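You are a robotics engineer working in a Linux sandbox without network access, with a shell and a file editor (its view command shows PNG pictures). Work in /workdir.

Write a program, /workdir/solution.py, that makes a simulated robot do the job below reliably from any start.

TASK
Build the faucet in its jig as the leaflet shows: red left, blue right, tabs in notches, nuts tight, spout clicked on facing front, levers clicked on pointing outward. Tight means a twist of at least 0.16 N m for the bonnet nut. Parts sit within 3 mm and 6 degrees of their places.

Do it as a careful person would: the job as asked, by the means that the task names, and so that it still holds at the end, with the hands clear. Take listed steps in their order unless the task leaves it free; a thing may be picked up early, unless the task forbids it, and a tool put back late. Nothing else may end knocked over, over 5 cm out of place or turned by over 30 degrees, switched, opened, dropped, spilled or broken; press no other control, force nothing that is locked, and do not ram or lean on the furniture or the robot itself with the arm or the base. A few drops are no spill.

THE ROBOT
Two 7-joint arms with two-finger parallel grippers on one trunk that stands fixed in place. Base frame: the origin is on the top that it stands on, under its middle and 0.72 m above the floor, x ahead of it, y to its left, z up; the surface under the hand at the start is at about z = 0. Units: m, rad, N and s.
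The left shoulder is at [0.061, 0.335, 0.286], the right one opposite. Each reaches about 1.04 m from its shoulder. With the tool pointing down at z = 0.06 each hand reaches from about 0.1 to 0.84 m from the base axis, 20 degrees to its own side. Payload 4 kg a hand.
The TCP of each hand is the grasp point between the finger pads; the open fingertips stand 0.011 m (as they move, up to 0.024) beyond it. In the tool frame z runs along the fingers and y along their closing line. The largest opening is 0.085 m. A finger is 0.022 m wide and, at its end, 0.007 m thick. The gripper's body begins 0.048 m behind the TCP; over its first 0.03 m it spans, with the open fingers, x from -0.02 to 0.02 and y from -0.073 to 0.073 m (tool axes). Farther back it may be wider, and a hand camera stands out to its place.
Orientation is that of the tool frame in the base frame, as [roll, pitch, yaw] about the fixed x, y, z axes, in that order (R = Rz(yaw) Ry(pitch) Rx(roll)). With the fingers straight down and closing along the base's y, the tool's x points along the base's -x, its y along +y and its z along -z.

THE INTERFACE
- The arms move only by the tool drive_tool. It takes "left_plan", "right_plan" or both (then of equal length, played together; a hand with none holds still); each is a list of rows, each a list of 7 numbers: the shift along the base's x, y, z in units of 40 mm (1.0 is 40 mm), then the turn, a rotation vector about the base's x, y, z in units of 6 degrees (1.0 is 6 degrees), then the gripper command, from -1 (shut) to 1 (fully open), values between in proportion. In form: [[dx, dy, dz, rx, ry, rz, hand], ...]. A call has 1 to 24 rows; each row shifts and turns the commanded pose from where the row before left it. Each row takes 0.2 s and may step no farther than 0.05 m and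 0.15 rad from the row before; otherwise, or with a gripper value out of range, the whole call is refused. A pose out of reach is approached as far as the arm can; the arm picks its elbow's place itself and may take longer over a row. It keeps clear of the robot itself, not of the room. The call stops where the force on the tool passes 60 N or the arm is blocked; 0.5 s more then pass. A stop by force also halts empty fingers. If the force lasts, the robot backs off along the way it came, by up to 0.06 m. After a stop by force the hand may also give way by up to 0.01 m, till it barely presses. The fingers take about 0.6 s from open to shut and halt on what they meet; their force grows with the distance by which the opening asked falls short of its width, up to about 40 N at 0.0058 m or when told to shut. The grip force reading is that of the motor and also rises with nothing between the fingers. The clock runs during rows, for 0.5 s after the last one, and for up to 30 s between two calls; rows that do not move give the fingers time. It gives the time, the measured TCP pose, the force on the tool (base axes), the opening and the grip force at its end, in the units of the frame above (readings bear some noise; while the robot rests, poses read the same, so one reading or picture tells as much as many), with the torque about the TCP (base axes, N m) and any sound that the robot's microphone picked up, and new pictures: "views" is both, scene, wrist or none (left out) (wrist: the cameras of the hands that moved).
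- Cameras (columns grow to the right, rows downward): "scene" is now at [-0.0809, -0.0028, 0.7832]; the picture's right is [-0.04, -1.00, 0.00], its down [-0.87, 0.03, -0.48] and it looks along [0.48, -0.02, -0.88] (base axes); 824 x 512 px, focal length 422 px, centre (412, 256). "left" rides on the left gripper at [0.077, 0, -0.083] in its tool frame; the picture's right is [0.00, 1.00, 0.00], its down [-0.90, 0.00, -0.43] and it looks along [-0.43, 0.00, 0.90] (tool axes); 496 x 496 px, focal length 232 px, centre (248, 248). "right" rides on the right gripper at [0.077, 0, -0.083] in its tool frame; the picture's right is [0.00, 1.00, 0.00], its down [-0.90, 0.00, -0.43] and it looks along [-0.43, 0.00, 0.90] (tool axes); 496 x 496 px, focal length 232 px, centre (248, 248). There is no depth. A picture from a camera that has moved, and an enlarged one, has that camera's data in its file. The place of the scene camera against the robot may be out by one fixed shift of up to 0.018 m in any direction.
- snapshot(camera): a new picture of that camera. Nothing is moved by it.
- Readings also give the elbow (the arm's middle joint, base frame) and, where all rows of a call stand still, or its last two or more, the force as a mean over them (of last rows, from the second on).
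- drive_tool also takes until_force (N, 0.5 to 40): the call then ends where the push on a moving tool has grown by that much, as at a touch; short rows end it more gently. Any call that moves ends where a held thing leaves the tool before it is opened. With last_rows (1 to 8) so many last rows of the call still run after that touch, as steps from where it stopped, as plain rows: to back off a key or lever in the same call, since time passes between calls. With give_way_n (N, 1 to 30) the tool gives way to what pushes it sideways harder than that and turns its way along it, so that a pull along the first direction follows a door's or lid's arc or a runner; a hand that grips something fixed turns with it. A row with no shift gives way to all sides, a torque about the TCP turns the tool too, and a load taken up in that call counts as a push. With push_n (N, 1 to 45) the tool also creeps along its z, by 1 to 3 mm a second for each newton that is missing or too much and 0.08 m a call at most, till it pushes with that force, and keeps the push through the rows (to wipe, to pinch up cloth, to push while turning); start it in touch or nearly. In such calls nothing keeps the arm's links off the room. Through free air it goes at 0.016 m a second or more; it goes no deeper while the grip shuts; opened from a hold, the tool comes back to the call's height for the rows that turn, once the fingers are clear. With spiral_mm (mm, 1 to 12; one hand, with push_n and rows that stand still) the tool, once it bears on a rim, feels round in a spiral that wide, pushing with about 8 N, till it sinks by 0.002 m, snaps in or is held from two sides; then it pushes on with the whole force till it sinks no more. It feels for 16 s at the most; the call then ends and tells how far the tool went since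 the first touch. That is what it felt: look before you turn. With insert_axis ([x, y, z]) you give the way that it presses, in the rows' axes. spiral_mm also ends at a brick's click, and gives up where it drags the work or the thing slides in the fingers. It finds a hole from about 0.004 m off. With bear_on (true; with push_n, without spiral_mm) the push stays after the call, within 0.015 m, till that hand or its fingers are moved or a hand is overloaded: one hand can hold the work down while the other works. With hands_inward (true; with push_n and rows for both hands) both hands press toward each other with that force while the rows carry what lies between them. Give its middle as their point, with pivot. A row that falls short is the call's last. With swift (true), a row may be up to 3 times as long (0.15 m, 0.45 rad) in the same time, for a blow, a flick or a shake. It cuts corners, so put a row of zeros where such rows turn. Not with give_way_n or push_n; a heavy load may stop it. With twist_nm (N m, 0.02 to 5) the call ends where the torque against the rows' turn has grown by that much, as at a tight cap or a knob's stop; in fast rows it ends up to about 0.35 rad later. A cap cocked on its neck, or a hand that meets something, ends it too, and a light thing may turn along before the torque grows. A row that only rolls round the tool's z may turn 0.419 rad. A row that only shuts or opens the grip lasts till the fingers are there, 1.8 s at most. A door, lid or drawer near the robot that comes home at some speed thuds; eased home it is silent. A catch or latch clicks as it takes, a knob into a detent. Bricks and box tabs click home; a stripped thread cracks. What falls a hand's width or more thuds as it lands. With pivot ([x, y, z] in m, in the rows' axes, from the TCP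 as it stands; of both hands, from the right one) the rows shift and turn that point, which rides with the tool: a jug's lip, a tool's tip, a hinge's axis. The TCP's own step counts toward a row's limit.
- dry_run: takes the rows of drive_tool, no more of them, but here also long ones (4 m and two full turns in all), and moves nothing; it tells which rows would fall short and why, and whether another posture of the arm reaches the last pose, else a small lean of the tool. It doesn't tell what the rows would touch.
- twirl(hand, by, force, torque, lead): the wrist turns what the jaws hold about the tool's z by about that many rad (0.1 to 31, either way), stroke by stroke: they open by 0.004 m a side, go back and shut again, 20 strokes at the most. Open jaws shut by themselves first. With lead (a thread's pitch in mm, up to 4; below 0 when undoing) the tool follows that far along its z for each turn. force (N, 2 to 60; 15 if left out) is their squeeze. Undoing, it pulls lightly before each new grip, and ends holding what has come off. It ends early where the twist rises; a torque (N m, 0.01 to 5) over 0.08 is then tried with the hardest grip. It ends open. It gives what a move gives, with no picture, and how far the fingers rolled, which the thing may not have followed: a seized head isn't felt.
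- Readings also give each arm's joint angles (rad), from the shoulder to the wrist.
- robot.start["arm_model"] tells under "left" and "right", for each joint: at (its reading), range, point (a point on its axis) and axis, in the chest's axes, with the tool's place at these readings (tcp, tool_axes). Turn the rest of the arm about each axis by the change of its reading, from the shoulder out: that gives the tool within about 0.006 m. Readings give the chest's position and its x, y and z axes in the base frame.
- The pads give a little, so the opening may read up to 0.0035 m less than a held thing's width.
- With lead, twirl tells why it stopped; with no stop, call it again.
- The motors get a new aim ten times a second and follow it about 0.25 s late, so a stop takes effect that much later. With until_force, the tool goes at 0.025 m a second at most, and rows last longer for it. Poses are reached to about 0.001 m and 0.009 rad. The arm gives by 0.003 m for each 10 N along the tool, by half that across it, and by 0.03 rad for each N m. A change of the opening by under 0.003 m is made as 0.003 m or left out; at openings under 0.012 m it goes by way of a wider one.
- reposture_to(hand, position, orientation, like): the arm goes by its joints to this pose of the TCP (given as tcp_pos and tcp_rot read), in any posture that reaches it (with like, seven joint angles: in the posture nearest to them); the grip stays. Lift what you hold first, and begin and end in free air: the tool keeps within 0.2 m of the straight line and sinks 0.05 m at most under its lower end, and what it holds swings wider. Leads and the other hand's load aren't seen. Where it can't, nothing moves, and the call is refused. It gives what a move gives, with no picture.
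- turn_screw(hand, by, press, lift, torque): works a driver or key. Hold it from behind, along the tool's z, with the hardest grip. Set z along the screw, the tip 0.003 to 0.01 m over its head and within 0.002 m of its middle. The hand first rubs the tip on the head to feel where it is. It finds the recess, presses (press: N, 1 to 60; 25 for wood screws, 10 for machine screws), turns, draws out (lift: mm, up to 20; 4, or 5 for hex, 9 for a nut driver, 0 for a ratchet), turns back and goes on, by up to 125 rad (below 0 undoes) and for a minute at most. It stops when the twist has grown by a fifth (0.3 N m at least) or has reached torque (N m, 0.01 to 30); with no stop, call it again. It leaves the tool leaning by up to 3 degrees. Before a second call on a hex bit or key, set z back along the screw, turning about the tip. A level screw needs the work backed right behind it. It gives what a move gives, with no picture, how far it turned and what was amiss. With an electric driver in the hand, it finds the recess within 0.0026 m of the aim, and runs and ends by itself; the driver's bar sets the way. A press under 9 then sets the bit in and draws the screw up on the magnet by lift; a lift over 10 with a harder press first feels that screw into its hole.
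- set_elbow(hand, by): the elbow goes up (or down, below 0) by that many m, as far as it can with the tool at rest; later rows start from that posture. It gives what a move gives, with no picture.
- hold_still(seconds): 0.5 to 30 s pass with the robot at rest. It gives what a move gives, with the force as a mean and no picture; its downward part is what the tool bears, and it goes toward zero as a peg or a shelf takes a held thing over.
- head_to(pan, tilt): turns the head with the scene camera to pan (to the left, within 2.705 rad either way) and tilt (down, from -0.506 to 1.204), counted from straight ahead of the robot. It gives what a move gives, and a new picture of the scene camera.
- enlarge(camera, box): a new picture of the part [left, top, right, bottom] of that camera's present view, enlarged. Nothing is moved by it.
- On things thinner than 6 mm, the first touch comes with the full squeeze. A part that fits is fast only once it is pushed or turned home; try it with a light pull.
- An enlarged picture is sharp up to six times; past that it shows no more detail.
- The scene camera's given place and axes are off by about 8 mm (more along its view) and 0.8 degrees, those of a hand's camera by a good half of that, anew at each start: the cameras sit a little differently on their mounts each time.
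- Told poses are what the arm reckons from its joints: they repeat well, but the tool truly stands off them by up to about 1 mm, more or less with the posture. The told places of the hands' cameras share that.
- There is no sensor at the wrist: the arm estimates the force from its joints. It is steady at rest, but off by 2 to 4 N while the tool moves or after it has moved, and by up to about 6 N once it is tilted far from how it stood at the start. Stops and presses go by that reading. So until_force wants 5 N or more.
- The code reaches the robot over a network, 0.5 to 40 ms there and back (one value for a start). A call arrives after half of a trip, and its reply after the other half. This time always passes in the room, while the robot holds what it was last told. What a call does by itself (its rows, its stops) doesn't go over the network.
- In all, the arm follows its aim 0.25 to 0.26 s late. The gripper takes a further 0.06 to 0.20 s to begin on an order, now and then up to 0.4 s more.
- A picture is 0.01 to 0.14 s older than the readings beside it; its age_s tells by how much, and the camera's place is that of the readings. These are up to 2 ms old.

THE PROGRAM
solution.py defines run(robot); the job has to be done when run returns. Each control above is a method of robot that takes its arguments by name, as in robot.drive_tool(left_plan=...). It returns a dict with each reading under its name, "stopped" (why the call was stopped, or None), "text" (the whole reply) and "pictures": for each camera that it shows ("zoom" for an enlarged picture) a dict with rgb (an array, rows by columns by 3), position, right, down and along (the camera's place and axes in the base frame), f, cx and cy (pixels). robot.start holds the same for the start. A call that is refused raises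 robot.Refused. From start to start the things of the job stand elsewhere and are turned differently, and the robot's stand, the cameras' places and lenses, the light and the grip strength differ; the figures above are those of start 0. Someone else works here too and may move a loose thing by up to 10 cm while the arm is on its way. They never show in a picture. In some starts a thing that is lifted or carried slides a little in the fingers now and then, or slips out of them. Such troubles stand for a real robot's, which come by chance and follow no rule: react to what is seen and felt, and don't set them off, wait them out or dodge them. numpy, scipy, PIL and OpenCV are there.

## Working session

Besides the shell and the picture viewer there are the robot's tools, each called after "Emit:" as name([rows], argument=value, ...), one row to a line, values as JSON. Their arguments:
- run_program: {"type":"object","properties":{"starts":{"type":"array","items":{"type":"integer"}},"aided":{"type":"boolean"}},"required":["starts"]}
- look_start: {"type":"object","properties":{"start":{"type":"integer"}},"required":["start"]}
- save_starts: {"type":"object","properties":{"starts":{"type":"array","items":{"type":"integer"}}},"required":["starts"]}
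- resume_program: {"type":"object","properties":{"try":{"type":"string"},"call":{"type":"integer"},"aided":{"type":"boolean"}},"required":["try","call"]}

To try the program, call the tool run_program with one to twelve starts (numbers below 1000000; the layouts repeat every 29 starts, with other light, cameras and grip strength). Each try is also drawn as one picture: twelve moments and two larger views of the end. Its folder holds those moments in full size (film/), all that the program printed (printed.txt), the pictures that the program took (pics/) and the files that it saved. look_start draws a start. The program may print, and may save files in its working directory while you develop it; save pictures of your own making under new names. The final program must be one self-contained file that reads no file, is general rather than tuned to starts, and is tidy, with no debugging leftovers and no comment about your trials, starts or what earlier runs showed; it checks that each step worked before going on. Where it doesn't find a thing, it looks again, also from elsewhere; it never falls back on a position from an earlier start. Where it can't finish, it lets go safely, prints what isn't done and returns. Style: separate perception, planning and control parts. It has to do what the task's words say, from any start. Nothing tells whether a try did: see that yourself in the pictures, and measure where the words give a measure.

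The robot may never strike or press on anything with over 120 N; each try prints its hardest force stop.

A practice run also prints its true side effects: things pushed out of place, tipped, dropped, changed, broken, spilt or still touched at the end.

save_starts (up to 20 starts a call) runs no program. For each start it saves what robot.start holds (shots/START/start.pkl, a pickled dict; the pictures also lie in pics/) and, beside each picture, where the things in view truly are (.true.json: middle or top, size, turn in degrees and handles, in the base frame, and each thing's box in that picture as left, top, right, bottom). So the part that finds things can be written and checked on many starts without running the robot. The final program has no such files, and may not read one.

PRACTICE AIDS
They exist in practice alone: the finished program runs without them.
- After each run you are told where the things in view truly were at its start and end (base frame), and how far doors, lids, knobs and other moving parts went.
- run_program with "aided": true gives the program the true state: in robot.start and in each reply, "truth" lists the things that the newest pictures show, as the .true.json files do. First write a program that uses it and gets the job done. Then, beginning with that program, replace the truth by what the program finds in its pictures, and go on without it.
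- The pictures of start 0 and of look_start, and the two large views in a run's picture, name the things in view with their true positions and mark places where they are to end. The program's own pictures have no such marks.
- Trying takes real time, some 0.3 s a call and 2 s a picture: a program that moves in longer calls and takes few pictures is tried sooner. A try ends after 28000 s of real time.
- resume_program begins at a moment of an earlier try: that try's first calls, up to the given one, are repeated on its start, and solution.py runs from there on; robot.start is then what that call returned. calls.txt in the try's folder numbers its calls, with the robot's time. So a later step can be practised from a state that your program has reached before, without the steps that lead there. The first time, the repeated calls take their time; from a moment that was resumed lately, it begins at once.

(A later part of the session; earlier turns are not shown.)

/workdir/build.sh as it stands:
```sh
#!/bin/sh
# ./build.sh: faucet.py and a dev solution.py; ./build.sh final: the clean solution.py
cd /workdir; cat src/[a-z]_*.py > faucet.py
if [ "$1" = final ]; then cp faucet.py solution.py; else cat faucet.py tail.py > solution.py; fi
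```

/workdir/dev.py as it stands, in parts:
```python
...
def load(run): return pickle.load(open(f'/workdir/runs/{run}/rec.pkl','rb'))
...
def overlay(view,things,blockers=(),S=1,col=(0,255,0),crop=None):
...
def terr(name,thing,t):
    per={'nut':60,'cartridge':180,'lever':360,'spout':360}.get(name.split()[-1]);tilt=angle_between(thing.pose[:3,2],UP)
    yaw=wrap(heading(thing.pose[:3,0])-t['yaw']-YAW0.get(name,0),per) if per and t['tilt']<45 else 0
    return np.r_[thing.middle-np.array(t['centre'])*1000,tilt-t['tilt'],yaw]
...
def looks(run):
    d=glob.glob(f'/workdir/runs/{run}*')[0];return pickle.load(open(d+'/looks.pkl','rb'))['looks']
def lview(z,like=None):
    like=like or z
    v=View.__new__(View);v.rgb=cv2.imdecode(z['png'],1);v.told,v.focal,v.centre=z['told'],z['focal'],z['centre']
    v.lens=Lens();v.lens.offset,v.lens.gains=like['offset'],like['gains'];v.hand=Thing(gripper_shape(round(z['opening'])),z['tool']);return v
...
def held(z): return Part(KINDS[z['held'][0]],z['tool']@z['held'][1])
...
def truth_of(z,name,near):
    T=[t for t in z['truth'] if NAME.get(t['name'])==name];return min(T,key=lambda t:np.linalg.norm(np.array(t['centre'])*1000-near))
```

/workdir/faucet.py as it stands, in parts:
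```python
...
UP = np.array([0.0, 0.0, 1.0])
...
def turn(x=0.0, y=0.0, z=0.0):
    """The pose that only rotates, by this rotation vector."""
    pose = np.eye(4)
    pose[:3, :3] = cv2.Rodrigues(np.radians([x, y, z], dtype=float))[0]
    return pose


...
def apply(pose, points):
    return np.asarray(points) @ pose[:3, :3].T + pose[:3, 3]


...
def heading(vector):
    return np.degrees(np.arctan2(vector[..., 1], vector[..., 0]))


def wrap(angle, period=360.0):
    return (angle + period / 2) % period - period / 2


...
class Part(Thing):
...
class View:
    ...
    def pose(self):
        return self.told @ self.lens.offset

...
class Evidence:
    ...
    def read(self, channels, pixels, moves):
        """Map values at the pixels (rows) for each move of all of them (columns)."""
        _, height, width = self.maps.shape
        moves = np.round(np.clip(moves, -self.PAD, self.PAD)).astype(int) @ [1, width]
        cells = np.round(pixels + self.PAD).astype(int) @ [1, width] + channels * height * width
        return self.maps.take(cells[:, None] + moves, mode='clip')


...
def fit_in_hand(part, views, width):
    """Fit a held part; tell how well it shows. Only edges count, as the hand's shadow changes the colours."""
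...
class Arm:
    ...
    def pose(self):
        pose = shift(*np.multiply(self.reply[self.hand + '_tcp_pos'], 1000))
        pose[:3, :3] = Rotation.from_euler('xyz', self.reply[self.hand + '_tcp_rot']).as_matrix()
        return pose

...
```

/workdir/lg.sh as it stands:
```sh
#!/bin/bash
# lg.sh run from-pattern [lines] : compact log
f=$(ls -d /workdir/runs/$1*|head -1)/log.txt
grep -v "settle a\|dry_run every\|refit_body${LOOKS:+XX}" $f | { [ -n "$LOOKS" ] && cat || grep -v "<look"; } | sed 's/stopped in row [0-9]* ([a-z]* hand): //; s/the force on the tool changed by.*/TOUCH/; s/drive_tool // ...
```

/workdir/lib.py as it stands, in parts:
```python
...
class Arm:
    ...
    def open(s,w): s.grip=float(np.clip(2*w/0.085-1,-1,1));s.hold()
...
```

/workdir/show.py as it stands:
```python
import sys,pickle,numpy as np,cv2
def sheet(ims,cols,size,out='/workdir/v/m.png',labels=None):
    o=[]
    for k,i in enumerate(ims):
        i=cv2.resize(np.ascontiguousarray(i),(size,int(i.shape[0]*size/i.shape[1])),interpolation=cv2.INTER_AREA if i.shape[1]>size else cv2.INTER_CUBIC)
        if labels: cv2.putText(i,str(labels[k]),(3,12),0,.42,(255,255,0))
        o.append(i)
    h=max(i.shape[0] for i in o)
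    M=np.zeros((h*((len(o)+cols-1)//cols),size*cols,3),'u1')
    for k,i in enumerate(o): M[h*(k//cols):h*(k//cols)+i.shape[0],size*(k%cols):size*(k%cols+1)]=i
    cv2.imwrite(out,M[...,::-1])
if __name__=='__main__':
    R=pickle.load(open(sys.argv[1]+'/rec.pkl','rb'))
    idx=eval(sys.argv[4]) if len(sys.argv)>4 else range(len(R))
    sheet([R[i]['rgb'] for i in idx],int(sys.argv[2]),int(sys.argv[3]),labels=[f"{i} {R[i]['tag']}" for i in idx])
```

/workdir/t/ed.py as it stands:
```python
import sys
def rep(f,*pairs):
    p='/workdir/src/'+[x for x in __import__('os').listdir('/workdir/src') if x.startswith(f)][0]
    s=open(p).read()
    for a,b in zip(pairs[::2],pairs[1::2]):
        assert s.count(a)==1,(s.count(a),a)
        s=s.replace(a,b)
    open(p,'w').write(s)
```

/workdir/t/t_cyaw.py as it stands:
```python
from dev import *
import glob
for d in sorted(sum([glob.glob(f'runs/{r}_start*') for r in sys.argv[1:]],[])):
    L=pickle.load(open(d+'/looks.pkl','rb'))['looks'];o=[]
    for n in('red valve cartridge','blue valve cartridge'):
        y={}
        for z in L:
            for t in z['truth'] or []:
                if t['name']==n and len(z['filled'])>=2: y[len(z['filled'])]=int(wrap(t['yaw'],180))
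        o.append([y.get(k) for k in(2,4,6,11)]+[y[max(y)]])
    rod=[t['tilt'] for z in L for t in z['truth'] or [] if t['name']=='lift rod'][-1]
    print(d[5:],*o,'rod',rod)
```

Emit:
run_program(starts=[1048,1049,1050,1051,1052,1053,1054,1055,1056,1059,1068,1073], aided=true)

```text
start 1048: the program ran to its end; ended at 994 s after 517 calls; force stops 0; side effects: none; picture: runs/040_start1048/film.png
truly, at the start (base frame, m): red valve cartridge middle [0.698, -0.047, 0.042], turned 138.0 degrees; packing ring middle [0.63, 0.082, 0.022], turned 180.0 degrees; handle bell middle [0.294, 0.002, 0.035], turned -37.0 degrees; blue valve cartridge middle [0.521, -0.066, 0.042], turned -153.0 degrees; packing ring middle [0.63, 0.017, 0.022], turned 180.0 degrees; handle bell middle [0.193, -0.026, 0.035], turned -13.0 degrees; spout collar middle [0.544, 0.066, 0.023], turned 76.0 degrees; lift rod middle [0.64, -0.053, 0.051], turned -180.0 degrees; bonnet nut middle [0.695, 0.082, 0.02], turned 180.0 degrees; red dot lever middle [0.135, 0.053, 0.024], turned 90.0 degrees; bonnet nut middle [0.695, 0.012, 0.02], turned 180.0 degrees; blue dot lever middle [0.195, 0.053, 0.024], turned -90.0 degrees; gooseneck spout middle [0.415, -0.058, 0.082], turned -90.0 degrees; leaflet middle [0.427, -0.279, 0.133], turned 180.0 degrees; faucet body middle [0.42, 0.062, 0.06], turned 180.0 degrees; faucet parts board middle [0.42, -0.008, 0.036], turned 180.0 degrees
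truly, at the end (base frame, m): packing ring middle [0.471, 0.062, 0.092], turned 176.0 degrees; handle bell middle [0.471, 0.062, 0.087], turned 10.0 degrees; blue valve cartridge middle [0.369, 0.061, 0.094], turned 179.0 degrees; packing ring middle [0.369, 0.061, 0.092], turned 164.0 degrees; handle bell middle [0.369, 0.061, 0.087], turned 17.0 degrees; spout collar middle [0.42, 0.061, 0.075], turned -58.0 degrees; lift rod middle [0.419, 0.039, 0.103], turned 165.0 degrees; bonnet nut middle [0.47, 0.063, 0.089], turned 47.0 degrees; red dot lever middle [0.494, 0.063, 0.125], turned -179.0 degrees; bonnet nut middle [0.368, 0.061, 0.089], turned -177.0 degrees; blue dot lever middle [0.344, 0.061, 0.125], turned -180.0 degrees; gooseneck spout middle [0.419, 0.107, 0.157], turned -179.0 degrees; leaflet middle [0.427, -0.279, 0.133], turned 180.0 degrees
The faucet is built.

start 1049: the program ran to its end; ended at 994 s after 549 calls; force stops 0; side effects: none; picture: runs/040_start1049/film.png
truly, at the start (base frame, m): red valve cartridge middle [0.541, 0.12, 0.042], turned -64.0 degrees; packing ring middle [0.63, 0.082, 0.022], turned 180.0 degrees; handle bell middle [0.184, 0.157, 0.023], turned 103.0 degrees; blue valve cartridge middle [0.59, 0.112, 0.042], turned 150.0 degrees; packing ring middle [0.63, 0.017, 0.022], turned 180.0 degrees; handle bell middle [0.24, -0.027, 0.035], turned -111.0 degrees; spout collar middle [0.512, -0.008, 0.023], turned 59.0 degrees; lift rod middle [0.64, -0.053, 0.051], turned -180.0 degrees; bonnet nut middle [0.695, 0.082, 0.02], turned 180.0 degrees; red dot lever middle [0.135, 0.053, 0.024], turned 90.0 degrees; bonnet nut middle [0.695, 0.012, 0.02], turned 180.0 degrees; blue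 dot lever middle [0.195, 0.053, 0.024], turned -90.0 degrees; gooseneck spout middle [0.415, -0.058, 0.082], turned -90.0 degrees; faucet body middle [0.42, 0.062, 0.06], turned 180.0 degrees; leaflet middle [0.406, -0.268, 0.133], turned 178.0 degrees; faucet parts board middle [0.42, -0.008, 0.036], turned 180.0 degrees
truly, at the end (base frame, m): red valve cartridge middle [0.471, 0.062, 0.094], turned 0.0 degrees; packing ring middle [0.471, 0.062, 0.092], turned 172.0 degrees; handle bell middle [0.368, 0.062, 0.087], turned 120.0 degrees; blue valve cartridge middle [0.369, 0.061, 0.094], turned -179.0 degrees; handle bell middle [0.471, 0.062, 0.087], turned -80.0 degrees; spout collar middle [0.419, 0.062, 0.075], turned 85.0 degrees; lift rod middle [0.419, 0.037, 0.103], turned 166.0 degrees; bonnet nut middle [0.47, 0.063, 0.089], turned 46.0 degrees; red dot lever middle [0.494, 0.063, 0.125], turned -179.0 degrees; blue dot lever middle [0.344, 0.061, 0.125], turned -179.0 degrees; gooseneck spout middle [0.419, 0.107, 0.157], turned -179.0 degrees; leaflet middle [0.406, -0.268, 0.133], turned 178.0 degrees
left nut: the part slipped out of the fingers
The faucet is built.

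start 1050: the program ran to its end; ended at 1023 s after 531 calls; force stops 0; side effects: none; picture: runs/040_start1050/film.png
truly, at the start (base frame, m): red valve cartridge middle [0.7, 0.175, 0.03], turned 130.0 degrees; packing ring middle [0.63, 0.082, 0.022], turned 180.0 degrees; handle bell middle [0.208, 0.179, 0.023], turned 8.0 degrees; blue valve cartridge middle [0.527, 0.033, 0.042], turned 48.0 degrees; packing ring middle [0.63, 0.017, 0.022], turned 180.0 degrees; handle bell middle [0.191, -0.026, 0.035], turned -86.0 degrees; spout collar middle [0.562, 0.158, 0.011], turned -33.0 degrees; lift rod middle [0.64, -0.053, 0.051], turned -180.0 degrees; bonnet nut middle [0.695, 0.082, 0.02], turned 180.0 degrees; red dot lever middle [0.135, 0.053, 0.024], turned 90.0 degrees; bonnet nut middle [0.693, 0.029, 0.02], turned 157.0 degrees; blue dot lever middle [0.195, 0.053, 0.024], turned -90.0 degrees; gooseneck spout middle [0.415, -0.058, 0.082], turned -90.0 degrees; faucet body middle [0.42, 0.062, 0.06], turned 180.0 degrees; leaflet middle [0.411, -0.284, 0.133], turned -179.0 degrees; faucet parts board middle [0.42, -0.008, 0.036], turned 180.0 degrees
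truly, at the end (base frame, m): red valve cartridge middle [0.47, 0.062, 0.094], turned -175.0 degrees; packing ring middle [0.471, 0.061, 0.092], turned 179.0 degrees; handle bell middle [0.471, 0.061, 0.087], turned 11.0 degrees; blue valve cartridge middle [0.369, 0.061, 0.094], turned -1.0 degrees; packing ring middle [0.369, 0.061, 0.092], turned 163.0 degrees; handle bell middle [0.368, 0.061, 0.087], turned -62.0 degrees; spout collar middle [0.42, 0.061, 0.075], turned -47.0 degrees; lift rod middle [0.421, 0.039, 0.103], turned 165.0 degrees; bonnet nut middle [0.368, 0.061, 0.089], turned -175.0 degrees; red dot lever middle [0.494, 0.062, 0.125], turned 180.0 degrees; bonnet nut middle [0.47, 0.062, 0.089], turned 47.0 degrees; blue dot lever middle [0.344, 0.061, 0.125], turned -179.0 degrees; gooseneck spout middle [0.419, 0.107, 0.157], turned -180.0 degrees; leaflet middle [0.411, -0.284, 0.133], turned -179.0 degrees
right bell: the part slipped out of the fingers
The faucet is built.

start 1051: the program ran to its end; ended at 1063 s after 564 calls; force stops 0; side effects: none; picture: runs/040_start1051/film.png
truly, at the start (base frame, m): red valve cartridge middle [0.069, -0.147, 0.03], turned 5.0 degrees; packing ring middle [0.17, -0.082, 0.022], turned 0.0 degrees; handle bell middle [0.62, -0.148, 0.029], turned 157.0 degrees; blue valve cartridge middle [0.294, 0.019, 0.042], turned 136.0 degrees; packing ring middle [0.17, -0.017, 0.022], turned 0.0 degrees; handle bell middle [0.542, 0.036, 0.035], turned -121.0 degrees; spout collar middle [0.301, -0.137, 0.019], turned -154.0 degrees; lift rod middle [0.16, 0.053, 0.051], turned 0.0 degrees; bonnet nut middle [0.101, -0.074, 0.02], turned 27.0 degrees; red dot lever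 middle [0.665, -0.053, 0.024], turned -90.0 degrees; bonnet nut middle [0.105, -0.012, 0.02], turned 0.0 degrees; blue dot lever middle [0.605, -0.053, 0.024], turned 90.0 degrees; gooseneck spout middle [0.385, 0.058, 0.082], turned 90.0 degrees; leaflet middle [0.48, 0.27, 0.133], turned 4.0 degrees; faucet body middle [0.38, -0.062, 0.06], turned 0.0 degrees; faucet parts board middle [0.38, 0.008, 0.036], turned 0.0 degrees
truly, at the end (base frame, m): handle bell middle [0.431, -0.061, 0.087], turned -178.0 degrees; blue valve cartridge middle [0.431, -0.061, 0.094], turned -179.0 degrees; handle bell middle [0.329, -0.062, 0.087], turned -118.0 degrees; spout collar middle [0.38, -0.061, 0.075], turned -118.0 degrees; lift rod middle [0.377, -0.04, 0.103], turned -31.0 degrees; red dot lever middle [0.304, -0.063, 0.125], turned 1.0 degrees; blue dot lever middle [0.454, -0.061, 0.125], turned 1.0 degrees; gooseneck spout middle [0.38, -0.107, 0.157], turned 1.0 degrees; leaflet middle [0.48, 0.27, 0.133], turned 4.0 degrees
right nut: the part is no longer where it was
right nut: the part is not where it was expected
The faucet is built.

start 1052: the program ran to its end; ended at 1007 s after 538 calls; force stops 0; side effects: none; picture: runs/040_start1052/film.png
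truly, at the start (base frame, m): red valve cartridge middle [0.719, 0.159, 0.03], turned -35.0 degrees; packing ring middle [0.63, 0.082, 0.022], turned 180.0 degrees; handle bell middle [0.188, 0.142, 0.031], turned 103.0 degrees; blue valve cartridge middle [0.653, 0.165, 0.03], turned 111.0 degrees; packing ring middle [0.63, 0.017, 0.022], turned -180.0 degrees; handle bell middle [0.19, -0.046, 0.035], turned 97.0 degrees; spout collar middle [0.531, 0.012, 0.023], turned -11.0 degrees; lift rod middle [0.64, -0.053, 0.051], turned -180.0 degrees; bonnet nut middle [0.695, 0.082, 0.02], turned 180.0 degrees; red dot lever middle [0.131, 0.063, 0.02], turned -31.0 degrees; bonnet nut middle [0.695, 0.012, 0.02], turned -180.0 degrees; blue dot lever middle [0.195, 0.053, 0.024], turned -90.0 degrees; gooseneck spout middle [0.415, -0.058, 0.082], turned -90.0 degrees; leaflet middle [0.489, -0.281, 0.133], turned 179.0 degrees; faucet body middle [0.42, 0.062, 0.06], turned -180.0 degrees; faucet parts board middle [0.42, -0.008, 0.036], turned 180.0 degrees
truly, at the end (base frame, m): red valve cartridge middle [0.471, 0.062, 0.094], turned 0.0 degrees; packing ring middle [0.471, 0.061, 0.092], turned 171.0 degrees; handle bell middle [0.47, 0.062, 0.087], turned 103.0 degrees; blue valve cartridge middle [0.369, 0.062, 0.094], turned -1.0 degrees; packing ring middle [0.369, 0.062, 0.092], turned 156.0 degrees; handle bell middle [0.37, 0.062, 0.087], turned 120.0 degrees; spout collar middle [0.42, 0.062, 0.075], turned -39.0 degrees; lift rod middle [0.418, 0.041, 0.103], turned 166.0 degrees; bonnet nut middle [0.471, 0.062, 0.089], turned 46.0 degrees; red dot lever middle [0.495, 0.062, 0.125], turned 179.0 degrees; bonnet nut middle [0.369, 0.063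, 0.089], turned 30.0 degrees; blue dot lever middle [0.345, 0.063, 0.125], turned -180.0 degrees; gooseneck spout middle [0.42, 0.107, 0.157], turned 180.0 degrees; leaflet middle [0.489, -0.281, 0.133], turned 179.0 degrees
The faucet is built.

start 1053: the program ran to its end; ended at 1627 s after 934 calls; force stops 0; side effects: none; picture: runs/040_start1053/film.png
truly, at the start (base frame, m): red valve cartridge middle [0.288, -0.149, 0.03], turned -34.0 degrees; packing ring middle [0.17, -0.082, 0.022], turned 0.0 degrees; handle bell middle [0.623, 0.036, 0.035], turned -154.0 degrees; blue valve cartridge middle [0.085, 0.039, 0.042], turned -137.0 degrees; packing ring middle [0.17, -0.017, 0.022], turned 0.0 degrees; handle bell middle [0.522, -0.002, 0.035], turned -80.0 degrees; spout collar middle [0.23, 0.053, 0.023], turned 0.0 degrees; lift rod middle [0.16, 0.053, 0.051], turned 0.0 degrees; bonnet nut middle [0.105, -0.082, 0.02], turned 0.0 degrees; red dot lever middle [0.694, -0.054, 0.016], turned -176.0 degrees; bonnet nut middle [0.105, -0.012, 0.02], turned 0.0 degrees; blue dot lever middle [0.605, -0.053, 0.024], turned 90.0 degrees; gooseneck spout middle [0.385, 0.058, 0.082], turned 90.0 degrees; faucet body middle [0.38, -0.062, 0.06], turned 0.0 degrees; leaflet middle [0.416, 0.271, 0.133], turned 2.0 degrees; faucet parts board middle [0.38, 0.008, 0.036], turned 0.0 degrees
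truly, at the end (base frame, m): red valve cartridge middle [0.328, -0.062, 0.094], turned 0.0 degrees; packing ring middle [0.328, -0.062, 0.092], turned -19.0 degrees; handle bell middle [0.428, -0.063, 0.087], turned -156.0 degrees; packing ring middle [0.429, -0.063, 0.092], turned -39.0 degrees; handle bell middle [0.327, -0.062, 0.087], turned -63.0 degrees; spout collar middle [0.378, -0.063, 0.075], turned -54.0 degrees; lift rod middle [0.376, -0.04, 0.103], turned -32.0 degrees; red dot lever middle [0.303, -0.062, 0.125], turned 0.0 degrees; blue dot lever middle [0.453, -0.063, 0.125], turned 0.0 degrees; gooseneck spout middle [0.378, -0.108, 0.157], turned -1.0 degrees; leaflet middle [0.416, 0.271, 0.133], turned 2.0 degrees
collar: the part slid between the fingers
collar: the part is not where it was expected
collar: the part slipped out of the fingers
left lever: the part slipped out of the fingers
left lever: the hand was stopped on its way: stopped in row 1 (right hand): the held thing left the tool; the commanded pose is now the measured one
left lever: the part slipped out of the fingers
left lever: the hand was stopped on its way: stopped in row 14 (right hand): the held thing left the tool; the commanded pose is now the measured one
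spout: the part is not where it was expected
The faucet is built.

start 1054: the program ran to its end; ended at 1138 s after 600 calls; force stops 0; side effects: none; picture: runs/040_start1054/film.png
truly, at the start (base frame, m): red valve cartridge middle [0.718, -0.043, 0.042], turned 104.0 degrees; packing ring middle [0.63, 0.082, 0.022], turned 180.0 degrees; handle bell middle [0.265, 0.077, 0.035], turned -180.0 degrees; blue valve cartridge middle [0.785, 0.005, 0.009], turned -89.0 degrees; packing ring middle [0.63, 0.017, 0.022], turned -180.0 degrees; handle bell middle [0.288, -0.031, 0.035], turned 91.0 degrees; spout collar middle [0.73, 0.16, 0.011], turned 40.0 degrees; lift rod middle [0.64, -0.053, 0.051], turned -180.0 degrees; bonnet nut middle [0.706, 0.093, 0.02], turned 55.0 degrees; red dot lever middle [0.135, 0.053, 0.024], turned 90.0 degrees; bonnet nut middle [0.695, 0.012, 0.02], turned 180.0 degrees; blue dot lever middle [0.205, 0.055, 0.024], turned -111.0 degrees; gooseneck spout middle [0.415, -0.058, 0.082], turned -90.0 degrees; faucet body middle [0.42, 0.062, 0.06], turned 180.0 degrees; leaflet middle [0.437, -0.265, 0.133], turned -178.0 degrees; faucet parts board middle [0.42, -0.008, 0.036], turned 180.0 degrees
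truly, at the end (base frame, m): packing ring middle [0.472, 0.063, 0.092], turned 121.0 degrees; handle bell middle [0.37, 0.062, 0.087], turned -168.0 degrees; blue valve cartridge middle [0.37, 0.061, 0.094], turned 180.0 degrees; handle bell middle [0.472, 0.062, 0.087], turned 120.0 degrees; spout collar middle [0.421, 0.062, 0.075], turned -23.0 degrees; lift rod middle [0.421, 0.037, 0.103], turned 164.0 degrees; bonnet nut middle [0.37, 0.061, 0.089], turned 64.0 degrees; red dot lever middle [0.496, 0.062, 0.125], turned 180.0 degrees; blue dot lever middle [0.346, 0.061, 0.125], turned -179.0 degrees; gooseneck spout middle [0.42, 0.107, 0.157], turned -179.0 degrees; leaflet middle [0.437, -0.265, 0.133], turned -178.0 degrees
The faucet is built.

start 1055: the program ran to its end; ended at 1077 s after 587 calls; force stops 0; side effects: none; picture: runs/040_start1055/film.png
truly, at the start (base frame, m): red valve cartridge middle [0.693, -0.064, 0.042], turned 134.0 degrees; packing ring middle [0.63, 0.082, 0.022], turned -180.0 degrees; handle bell middle [0.188, -0.046, 0.035], turned 57.0 degrees; blue valve cartridge middle [0.529, 0.182, 0.009], turned -164.0 degrees; packing ring middle [0.63, 0.017, 0.022], turned -180.0 degrees; handle bell middle [0.286, 0.008, 0.035], turned 101.0 degrees; spout collar middle [0.593, 0.152, 0.011], turned 152.0 degrees; lift rod middle [0.639, -0.054, 0.051], turned -180.0 degrees; bonnet nut middle [0.695, 0.082, 0.02], turned -180.0 degrees; red dot lever middle [0.135, 0.053, 0.024], turned 90.0 degrees; bonnet nut middle [0.695, 0.012, 0.02], turned -180.0 degrees; blue dot lever middle [0.21, 0.071, 0.02], turned -65.0 degrees; gooseneck spout middle [0.415, -0.058, 0.082], turned -90.0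 degrees; leaflet middle [0.471, -0.278, 0.133], turned -179.0 degrees; faucet body middle [0.42, 0.062, 0.06], turned -180.0 degrees; faucet parts board middle [0.42, -0.008, 0.036], turned -180.0 degrees
truly, at the end (base frame, m): red valve cartridge middle [0.471, 0.062, 0.094], turned -179.0 degrees; packing ring middle [0.47, 0.062, 0.092], turned -180.0 degrees; handle bell middle [0.369, 0.061, 0.087], turned 91.0 degrees; blue valve cartridge middle [0.369, 0.061, 0.094], turned 180.0 degrees; packing ring middle [0.369, 0.061, 0.092], turned 157.0 degrees; handle bell middle [0.469, 0.062, 0.087], turned 135.0 degrees; spout collar middle [0.42, 0.062, 0.075], turned 166.0 degrees; lift rod middle [0.419, 0.041, 0.103], turned 167.0 degrees; red dot lever middle [0.494, 0.063, 0.125], turned -179.0 degrees; bonnet nut middle [0.368, 0.061, 0.089], turned 176.0 degrees; blue dot lever middle [0.344, 0.061, 0.125], turned -180.0 degrees; gooseneck spout middle [0.419, 0.107, 0.157], turned -179.0 degrees; leaflet middle [0.471, -0.278, 0.133], turned -179.0 degrees
right bell: the part is no longer where it was
right bell: the part is not where it was expected
The faucet is built.

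start 1056: the program ran to its end; ended at 781 s after 428 calls; force stops 0; side effects: none; picture: runs/040_start1056/film.png
truly, at the start (base frame, m): red valve cartridge middle [0.546, 0.087, 0.042], turned 21.0 degrees; packing ring middle [0.63, 0.082, 0.022], turned -180.0 degrees; handle bell middle [0.229, -0.034, 0.035], turned -154.0 degrees; blue valve cartridge middle [0.528, 0.17, 0.03], turned -179.0 degrees; packing ring middle [0.63, 0.017, 0.022], turned -180.0 degrees; handle bell middle [0.189, 0.154, 0.023], turned -152.0 degrees; spout collar middle [0.54, 0.016, 0.023], turned -129.0 degrees; lift rod middle [0.639, -0.054, 0.051], turned -180.0 degrees; bonnet nut middle [0.695, 0.082, 0.02], turned -180.0 degrees; red dot lever middle [0.135, 0.053, 0.024], turned 90.0 degrees; bonnet nut middle [0.706, -0.001, 0.02], turned 35.0 degrees; blue dot lever middle [0.195, 0.053, 0.024], turned -90.0 degrees; gooseneck spout middle [0.415, -0.058, 0.082], turned -90.0 degrees; leaflet middle [0.431, -0.275, 0.133], turned -179.0 degrees; faucet body middle [0.42, 0.062, 0.06], turned 180.0 degrees; faucet parts board middle [0.42, -0.008, 0.036], turned 180.0 degrees
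truly, at the end (base frame, m): red valve cartridge middle [0.472, 0.062, 0.094], turned 1.0 degrees; packing ring middle [0.472, 0.062, 0.092], turned 173.0 degrees; handle bell middle [0.473, 0.062, 0.087], turned -121.0 degrees; blue valve cartridge middle [0.37, 0.061, 0.094], turned -179.0 degrees; packing ring middle [0.37, 0.061, 0.092], turned 159.0 degrees; handle bell middle [-0.207, -0.115, 0.022], turned -88.0 degrees; spout collar middle [0.421, 0.062, 0.075], turned -173.0 degrees; lift rod middle [0.639, -0.054, 0.051], turned -180.0 degrees; bonnet nut middle [0.472, 0.063, 0.089], turned 48.0 degrees; red dot lever middle [0.135, 0.053, 0.024], turned 90.0 degrees; bonnet nut middle [0.37, 0.061, 0.089], turned -88.0 degrees; blue dot lever middle [0.195, 0.053, 0.024], turned -90.0 degrees; gooseneck spout middle [0.415, -0.058, 0.082], turned -90.0 degrees; faucet body middle [0.421, 0.062, 0.06], turned -179.0 degrees; leaflet middle [0.431, -0.275, 0.133], turned -179.0 degrees; faucet parts board middle [0.42, -0.008, 0.036], turned -180.0 degrees
left nut: the part slipped out of the fingers
right bell: the part slipped out of the fingers
Giving up: no loose bell is to be seen
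Not fitted: right bell, lift rod, spout, left lever, right lever

start 1059: the program ran to its end; ended at 1112 s after 603 calls; force stops 0; side effects: none; picture: runs/040_start1059/film.png
truly, at the start (base frame, m): red valve cartridge middle [0.544, 0.018, 0.042], turned 170.0 degrees; packing ring middle [0.63, 0.082, 0.022], turned 180.0 degrees; handle bell middle [0.189, 0.166, 0.023], turned -37.0 degrees; blue valve cartridge middle [0.784, -0.017, 0.009], turned -83.0 degrees; packing ring middle [0.63, 0.017, 0.022], turned 180.0 degrees; handle bell middle [0.258, -0.027, 0.035], turned 10.0 degrees; spout collar middle [0.524, 0.159, 0.011], turned -162.0 degrees; lift rod middle [0.64, -0.053, 0.051], turned -180.0 degrees; bonnet nut middle [0.708, 0.084, 0.02], turned -65.0 degrees; red dot lever middle [0.136, 0.066, 0.02], turned -137.0 degrees; bonnet nut middle [0.695, 0.012, 0.02], turned 180.0 degrees; blue dot lever middle [0.195, 0.053, 0.024], turned -90.0 degrees; gooseneck spout middle [0.415, -0.058, 0.082], turned -90.0 degrees; leaflet middle [0.458, -0.273, 0.133], turned 179.0 degrees; faucet body middle [0.42, 0.062, 0.06], turned 180.0 degrees; faucet parts board middle [0.42, -0.008, 0.036], turned 180.0 degrees
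truly, at the end (base frame, m): red valve cartridge middle [0.471, 0.062, 0.094], turned -179.0 degrees; packing ring middle [0.471, 0.062, 0.092], turned 175.0 degrees; handle bell middle [0.369, 0.061, 0.087], turned -27.0 degrees; blue valve cartridge middle [0.369, 0.061, 0.094], turned -1.0 degrees; packing ring middle [0.368, 0.061, 0.092], turned 158.0 degrees; handle bell middle [0.471, 0.062, 0.087], turned 39.0 degrees; spout collar middle [0.419, 0.062, 0.075], turned -177.0 degrees; lift rod middle [0.421, 0.038, 0.103], turned 164.0 degrees; bonnet nut middle [0.368, 0.061, 0.089], turned 152.0 degrees; red dot lever middle [0.494, 0.063, 0.125], turned -178.0 degrees; bonnet nut middle [0.47, 0.063, 0.089], turned 48.0 degrees; blue dot lever middle [0.344, 0.061, 0.125], turned -178.0 degrees; gooseneck spout middle [0.418, 0.107, 0.157], turned -178.0 degrees; leaflet middle [0.458, -0.273, 0.133], turned 179.0 degrees
right nut: the part is no longer where it was
right nut: the part is not where it was expected
The faucet is built.

start 1068: the program ran to its end; ended at 1180 s after 638 calls; force stops 0; side effects: none; picture: runs/040_start1068/film.png
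truly, at the start (base frame, m): red valve cartridge middle [0.249, -0.203, 0.009], turned 148.0 degrees; packing ring middle [0.17, -0.082, 0.022], turned 0.0 degrees; handle bell middle [0.6, -0.15, 0.029], turned -133.0 degrees; blue valve cartridge middle [0.284, -0.179, 0.009], turned -163.0 degrees; packing ring middle [0.17, -0.017, 0.022], turned 0.0 degrees; handle bell middle [0.56, 0.043, 0.035], turned -104.0 degrees; spout collar middle [0.236, -0.137, 0.019], turned -176.0 degrees; lift rod middle [0.16, 0.053, 0.051], turned 0.0 degrees; bonnet nut middle [0.105, -0.082, 0.02], turned 0.0 degrees; red dot lever middle [0.665, -0.053, 0.024], turned -90.0 degrees; bonnet nut middle [0.118, 0.005, 0.02], turned -112.0 degrees; blue dot lever middle [0.605, -0.053, 0.024], turned 90.0 degrees; gooseneck spout middle [0.385, 0.058, 0.082], turned 90.0 degrees; faucet body middle [0.38, -0.062, 0.06], turned 0.0 degrees; leaflet middle [0.417, 0.27, 0.133], turned 2.0 degrees; faucet parts board middle [0.38, 0.008, 0.036], turned 0.0 degrees
truly, at the end (base frame, m): red valve cartridge middle [0.329, -0.062, 0.094], turned 179.0 degrees; handle bell middle [0.431, -0.062, 0.087], turned -102.0 degrees; blue valve cartridge middle [0.431, -0.062, 0.094], turned -1.0 degrees; handle bell middle [0.329, -0.061, 0.087], turned -91.0 degrees; spout collar middle [0.379, -0.062, 0.075], turned -142.0 degrees; lift rod middle [0.379, -0.041, 0.103], turned -30.0 degrees; red dot lever middle [0.304, -0.062, 0.125], turned 0.0 degrees; blue dot lever middle [0.454, -0.062, 0.125], turned 0.0 degrees; gooseneck spout middle [0.38, -0.107, 0.157], turned 0.0 degrees; leaflet middle [0.417, 0.27, 0.133], turned 2.0 degrees
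The faucet is built.

start 1073: the program ran to its end; ended at 1179 s after 681 calls; force stops 0; side effects: none; picture: runs/040_start1073/film.png
truly, at the start (base frame, m): red valve cartridge middle [0.293, 0.043, 0.042], turned -111.0 degrees; packing ring middle [0.17, -0.082, 0.022], turned 0.0 degrees; handle bell middle [0.588, -0.154, 0.028], turned -123.0 degrees; blue valve cartridge middle [0.014, -0.082, 0.009], turned -90.0 degrees; packing ring middle [0.17, -0.017, 0.022], turned 0.0 degrees; handle bell middle [0.528, 0.044, 0.035], turned 171.0 degrees; spout collar middle [0.237, 0.039, 0.023], turned -84.0 degrees; lift rod middle [0.16, 0.053, 0.051], turned 0.0 degrees; bonnet nut middle [0.105, -0.082, 0.02], turned 0.0 degrees; red dot lever middle [0.667, -0.054, 0.02], turned 4.0 degrees; bonnet nut middle [0.105, -0.012, 0.02], turned 0.0 degrees; blue dot lever middle [0.605, -0.053, 0.024], turned 90.0 degrees; gooseneck spout middle [0.385, 0.058, 0.082], turned 90.0 degrees; leaflet middle [0.414, 0.282, 0.133], turned 0.0 degrees; faucet body middle [0.38, -0.062, 0.06], turned 0.0 degrees; faucet parts board middle [0.38, 0.008, 0.036], turned 0.0 degrees
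truly, at the end (base frame, m): red valve cartridge middle [0.328, -0.062, 0.094], turned -175.0 degrees; handle bell middle [0.431, -0.061, 0.087], turned -98.0 degrees; handle bell middle [0.329, -0.062, 0.087], turned 178.0 degrees; spout collar middle [0.379, -0.062, 0.075], turned -84.0 degrees; lift rod middle [0.379, -0.041, 0.103], turned -29.0 degrees; red dot lever middle [0.304, -0.063, 0.125], turned 0.0 degrees; blue dot lever middle [0.454, -0.062, 0.125], turned 0.0 degrees; gooseneck spout middle [0.379, -0.107, 0.157], turned 0.0 degrees; leaflet middle [0.414, 0.282, 0.133], turned 0.0 degrees
The faucet is built.
```

```bash
cd /workdir && export OPENBLAS_NUM_THREADS=1 PYTHONPATH=$PYTHONPATH:/workdir:/workdir/t; python3 t/t_cyaw.py 040 | grep "1050\|1073"; for s in 1050 1073; do ./lg.sh 040_start$s "fill left nut" 50 | grep "twirl\|push_on\|<examine" | cut -c1-170 | sed "s/{'by.*}//" | head -7; done; grep -h "SLIP at" runs/039*/log.txt runs/040*/log.txt runs/033*/log.txt | sed 's/  */ /g' | cut -c1-130
```

```text
040_start1050 [5, 6, 6, 5, 5] [-1, 0, -1, -1, -1] rod 4
040_start1073 [4, 5, 5, 5, 5] [0, 1, 1, 1, 1] rod 4
 182 <push_on at [0.7 5.6 0.4 0. ] 
 183 . twirl  t 290.5 [470.8 61.2 112. ] F [1.2 2.8 -0.8] w 47.1 None 
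 185 . twirl  t 326.0 [472.1 61.2 106.9] F [0.7 0.9 -0.2] w 47.1 None 
 187 . twirl  t 365.6 [471.1 61.6 107.8] F [0.2 0.8 -0.5] w 47.1 the twist at the wrist rose to the torque asked for 
 195 <examine True off place [0.2 -0. 0.1 0. ] fast True ERR[0.2 -1.1 -0.3 0. -0.3] (5.3s)
 213 <push_on at [0.2 8.1 0.2 0. ] 
 214 . twirl  t 437.3 [368.4 62.4 115.6] F [-0.1 1.9 0.9] w 47.1 None 
 339 <push_on at [0.7 4.7 0.4 0. ] 
 340 . twirl  t 505.3 [327.5 -63.3 112. ] F [-0.3 2.1 1.2] w 47.1 None 
 342 . twirl  t 540.9 [327.6 -62.6 107. ] F [-0.6 0.3 0.2] w 47.1 None 
 344 . twirl  t 580.7 [327.8 -61.7 106.3] F [-0.1 1.8 0.4] w 47.1 the twist at the wrist rose to the torque asked for 
 352 <examine True off place [0.2 -0.4 0.1 0. ] fast True ERR[-0.9 0.3 -0.4 0. -0.4] (6.4s)
 184 SLIP at [679.1 101.2 76.9 0.4 0. 183.1] in ['carry', 'travel', 'go', 'check']
 362 SLIP at [219.8 172.9 171.1 13.4 14.8 138.4] in ['carry', 'travel', 'go', 'check']
 453 SLIP at [194.4 74.8 70.5 10.3 -0.4 89.7] in ['fill', 'fetch', 'lift', 'check']
 490 SLIP at [305.3 65.8 165.4 3.8 -6.2 32.8] in ['carry', 'travel', 'go', 'check']
 528 SLIP at [290.1 43.9 130.2 16. 2.8 32. ] in ['set_down', 'travel', 'go', 'check']
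 312 SLIP at [264.4 -7.4 148.4 -0.1 0. 121. ] in ['carry', 'travel', 'go', 'check']
 213 SLIP at [701.1 66. 49.6 0.2 0.1 181.4] in ['fill', 'fetch', 'lift', 'check']
 279 SLIP at [633.1 36.2 130.8 -6.4 -4.3 120. ] in ['set_down', 'travel', 'go', 'check']
 184 SLIP at [694.2 82.5 67.9 -0. 0.1 150.1] in ['fill', 'fetch', 'lift', 'check']
 306 SLIP at [191. -26.8 170. 0. -0.1 111.2] in ['carry', 'travel', 'go', 'check']
 312 SLIP at [ 229.3 53.3 66.5 0.2 -0. -121.2] in ['fill', 'fetch', 'lift', 'check']
 367 SLIP at [ 357.5 -44. 140.6 0.2 -0. -118.8] in ['carry', 'travel', 'go', 'check']
 581 SLIP at [ 694.9 -51. 53.8 -0.4 -3.5 -180.5] in ['fill', 'fetch', 'lift', 'check']
 614 SLIP at [ 693.5 -50.9 69.9 -0. -4.1 -177.5] in ['fill', 'fetch', 'lift', 'check']
 178 SLIP at [695.5 81.4 69. 0.1 0.1 149.7] in ['fill', 'fetch', 'lift', 'check']
 340 SLIP at [191.4 150. 161.6 16.5 12.2 127.6] in ['carry', 'travel', 'go', 'check']
 191 SLIP at [694.9 82.1 154.6 -0. 0. 150.1] in ['carry', 'travel', 'go', 'check']
 293 SLIP at [428.1 55. 171.8 -0.1 -0. 117.2] in ['carry', 'travel', 'go', 'check']
 601 SLIP at [135.3 75.7 192.2 10. -0.1 89.8] in ['carry', 'travel', 'go', 'check']
 252 SLIP at [695.7 11.3 69.9 -0. -0.1 149.8] in ['fill', 'fetch', 'lift', 'check']
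 435 SLIP at [255.1 -72.2 171.9 -12.8 -12.3 -32. ] in ['carry', 'travel', 'go', 'check']
```

View /workdir/runs/040_start1056/film.png

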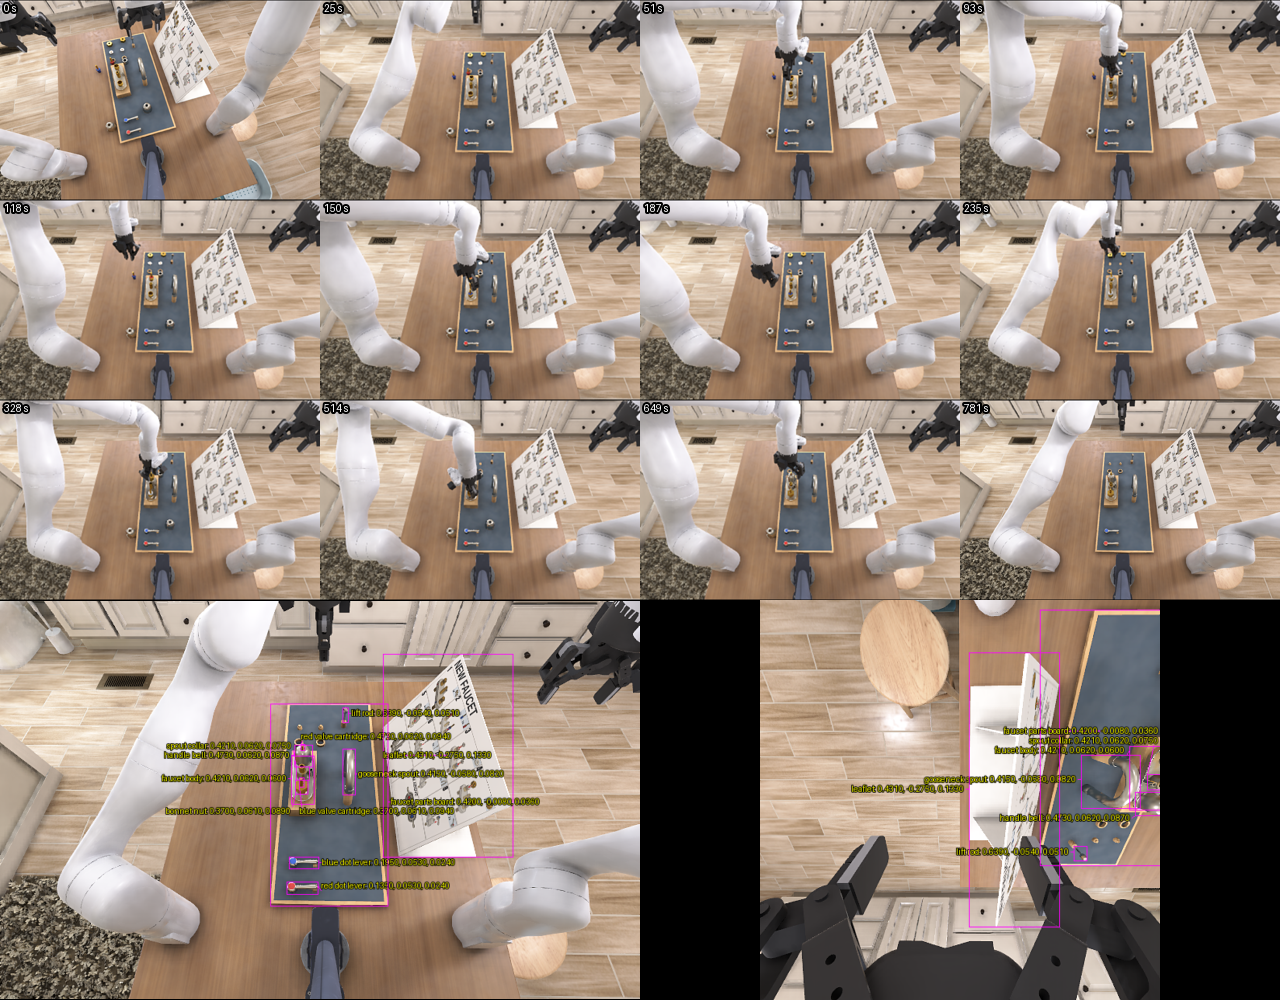

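```bash
cd /workdir; for s in 1050 1073; do ./lg.sh 040_start$s "fill left cartridge" 70 | sed '/fill right cart/q' | grep  "fit_in_hand\|push_on\|<examine\|plan_step\|spiral\|hold_at" | cut -c1-150; echo; done; python3 - <<'EOF'
import glob,re
import numpy as np
R=[]
for f in sorted(glob.glob('runs/03[039]_*/log.txt')+glob.glob('runs/040_*/log.txt')):
    t=open(f).read();t=t[:t.find('fill left ring')]
    for m in re.finditer(r'<examine True off place \[([^\]]*)\] fast \w+ ERR\[([^\]]*)\]',t):
        R.append((float(m[1].split()[3]),float(m[2].split()[4])))
R=np.array(R);print(len(R),np.sort(abs(R[:,0]))[-10:],np.sort(abs(R[:,1]))[-10:])
EOF
```

```text
 38 <plan_step mounts True cost 0.26 w 8.8 lean 0.08 open 22.8 22.8 [700.1 174.7 53.3 -0. -0. 160.2] [470.9 61.8 116.3 0.1 0.1 210. ] 
 50 <fit_in_hand 1 0.74 change [-0.4 0.3 -0.1] [0.4 -0.3 0.1] ERR[0.8 -0.3 1. 0.3 -6.4] 
 52 <hold_at miss [-0.1 -0.3 0.2] [0. 0.3 -0.4] 
 53 <push_on at [0.8 18.1 0.3 -0.4] 
 72 <examine True off place [0.4 0.6 0.1 4.4] fast True ERR[0. -0.4 0.4 0. -0.6] (3.6s)

 37 <plan_step mounts True cost 0.24 w 8.8 lean 0.09 open 22.8 22.8 [292.9 43.3 64.9 -0. 0. -125.5] [329. -61.7 116.5 0.1 0. -195. ] 
 48 <fit_in_hand 1 0.77 change [-1.7 0.2 2.8] [0.5 1.4 14.1] ERR[-2.3 0.6 -2.3 1.5 -13.9] 
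 49 <hold_at miss [-0.2 -0. -0.2] [0.2 0. -0.2] 
 50 <push_on at [0.7 15.3 0.2 -0.2] 
 72 <examine True off place [1. 4.9 1.5 13.8] fast True ERR[0.2 -0.1 -0.1 -0.5 -0.2] (4.1s)
 81 <hold_at miss [-0.4 -0.2 -0.2] [-0.2 0.2 0. ] 
 82 <push_on at [0. 5.1 0.4 -0. ] 
 100 <examine True off place [1.1 5. 2.3 10.1] fast True ERR[-0.2 -0.3 1. 0.2 -1.1] (5.7s)

99 [ 1.4  1.4  1.7  2.3  2.8  4.4  4.7 10.1 13.8 14.3] [1.  1.  1.1 1.1 1.2 1.2 1.3 1.4 2.1 2.6]
```

```bash
cd /workdir && export OPENBLAS_NUM_THREADS=1 PYTHONPATH=$PYTHONPATH:/workdir:/workdir/t; ./lg.sh 040_start1073 "100 <examine" 60 | sed '/fill right cart/q' | grep "push_on\|<examine" | cut -c1-150;  ./lg.sh 040_start1050 "fill left cartridge" 16 | grep "locate\|quality" | cut -c1-150; cat > t/t_spin.py <<'EOF'
from dev import *
import glob
if sys.argv[1]=='prep':
    C=[]
    for d in sorted(glob.glob('runs/03[039]_*')+glob.glob('runs/040_*')):
        L=pickle.load(open(d+'/looks.pkl','rb'))['looks']
        for i,z in enumerate(L):
            if z['held'] and 'cartridge' in z['held'][0] and 'carry' in z['tag']: C.append((d[5:],z,L[i-3:i]))
    pickle.dump(C,open('t/spin.pkl','wb'));print(len(C))
if sys.argv[1]=='run':
    C=pickle.load(open('t/spin.pkl','rb'));ims=[];E=[]
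    for n,z,_ in C:
        p=held(z);v=lview(z);t=truth_of(z,p.kind.name,p.middle);e0=terr(p.kind.name,p,t);p0=Part(p.kind,p.pose.copy())
        s=fit_in_hand(p,[v],8.8);e=terr(p.kind.name,p,t);E.append((e0[4],e[4]))
        if abs(e[4])>3 or abs(e0[4])>3:
            print(n,p.kind.name,e0.round(1),e.round(1),round(s,2));ims.append(cv2.resize(overlay(v,[p],[v.hand],2,crop=(apply(p.pose,20*UP),24)),(300,300)))
    print(np.std(E,0));ims=ims[:8];ims+=[ims[0]*0]*(-len(ims)%4);cv2.imwrite('v/m.png',np.vstack([np.hstack(ims[k:k+4]) for k in range(0,len(ims),4)])[...,::-1])
EOF
python3 t/t_spin.py prep; python3 t/t_spin.py run
```

```text
 100 <examine True off place [1.1 5. 2.3 10.1] fast True ERR[-0.2 -0.3 1. 0.2 -1.1] (5.7s)
 114 <push_on at [0.2 5.4 0.2 0.2] 
 129 <examine True off place [0.4 0.3 0.1 4.7] fast True ERR[-0. 0.4 0.3 0. -0.5] (3.7s)
 37 <locate red cartridge 0.69 [700.1 174.7 0.8 0. 40.2] ERR[0.1 -0.3 0.8 0. 0.2] (1.2s)
 42 <quality 0.63 [700.3 174.4 0.8 0.2 40.1] ERR[0.3 -0.6 0.8 0.2 0.1] 
72
033_start202 red cartridge [-0.2  1.2  1.6  0.4  0.4] [ -1.6   2.3  -2.    1.5 -13.8] 0.71
040_start1050 red cartridge [ 0.7  0.2  0.9  0.1 -6.3] [ 0.8 -0.3  1.   0.3 -6.4] 0.74
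040_start1073 red cartridge [0.2 0.4 0.5 0.1 0.2] [ -2.3   0.6  -2.3   1.5 -13.9] 0.77
[0.8  2.49]
```

View /workdir/v/m.png

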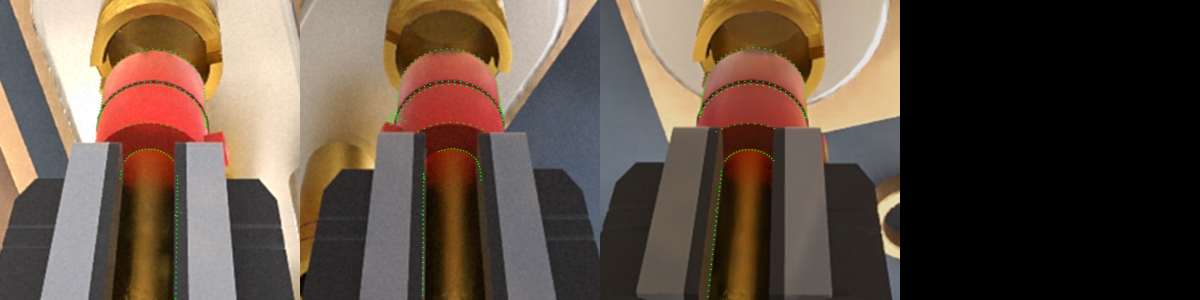

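```bash
cd /workdir && export OPENBLAS_NUM_THREADS=1 PYTHONPATH=$PYTHONPATH:/workdir:/workdir/t; cat >> t/t_spin.py <<'EOF'
if sys.argv[1]=='pert':
    C=pickle.load(open('t/spin.pkl','rb'));G={}
    for k,(n,z,_) in enumerate(C):
        p=held(z);v=lview(z);t=truth_of(z,p.kind.name,p.middle);a=int(round(abs(wrap(heading(z['held'][1][:3,0]),180))/15)*15)
        p.pose=p.pose@turn(z=6.5*(-1)**k);fit_in_hand(p,[v],8.8);G.setdefault(a,[]).append(round(abs(terr(p.kind.name,p,t)[4])))
    for a in sorted(G): print(a,sorted(G[a]))
EOF
python3 t/t_spin.py pert
```

```text
0 [6]
15 [1, 1, 2, 2, 2, 4, 4, 4, 4, 5, 6, 6, 6, 6, 7, 7, 7]
30 [0, 0, 4, 5, 5, 5, 6, 6]
45 [1, 3, 5, 5, 6, 6, 6, 6, 6, 6, 7, 8]
60 [1, 6, 6, 6, 6, 7, 7]
75 [6, 6, 6, 6, 6, 6, 6, 6, 6, 6, 6, 6, 6, 6, 7, 7, 7, 7, 7, 7, 7, 7, 24]
90 [6, 6, 7, 7]
```

```bash
cd /workdir/t && export OPENBLAS_NUM_THREADS=1 PYTHONPATH=$PYTHONPATH:/workdir:/workdir/t; cat > e64.py <<'EOF'
from ed import rep
rep('c',"(1 - abs(slide) / 300 - abs(swing) / 400)","(1 - abs(slide) / 300 - abs(swing + spin) / 400)")
EOF
python3 e64.py; cd ..; ./build.sh; python3 t/t_spin.py run & python3 t/t_spin.py pert; wait; awk 'length>110' src/*.py
```

```text
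0 [6]
15 [0, 1, 1, 1, 2, 2, 4, 4, 4, 5, 6, 6, 6, 6, 7, 7, 7]
30 [0, 0, 4, 5, 5, 5, 6, 6]
45 [1, 3, 5, 5, 6, 6, 6, 6, 6, 6, 7, 8]
60 [1, 6, 6, 6, 6, 7, 7]
75 [4, 6, 6, 6, 6, 6, 6, 6, 6, 6, 6, 6, 6, 6, 6, 7, 7, 7, 7, 7, 7, 7, 7]
90 [6, 6, 7, 7]
040_start1050 red cartridge [ 0.7  0.2  0.9  0.1 -6.3] [ 0.8 -0.3  1.   0.3 -6.4] 0.74
040_start1073 blue cartridge [-0.7 -0.5 -0.5  0.2  0.2] [-2.2  1.  -2.9  1.8 -3.2] 0.59
[0.8  1.06]
```

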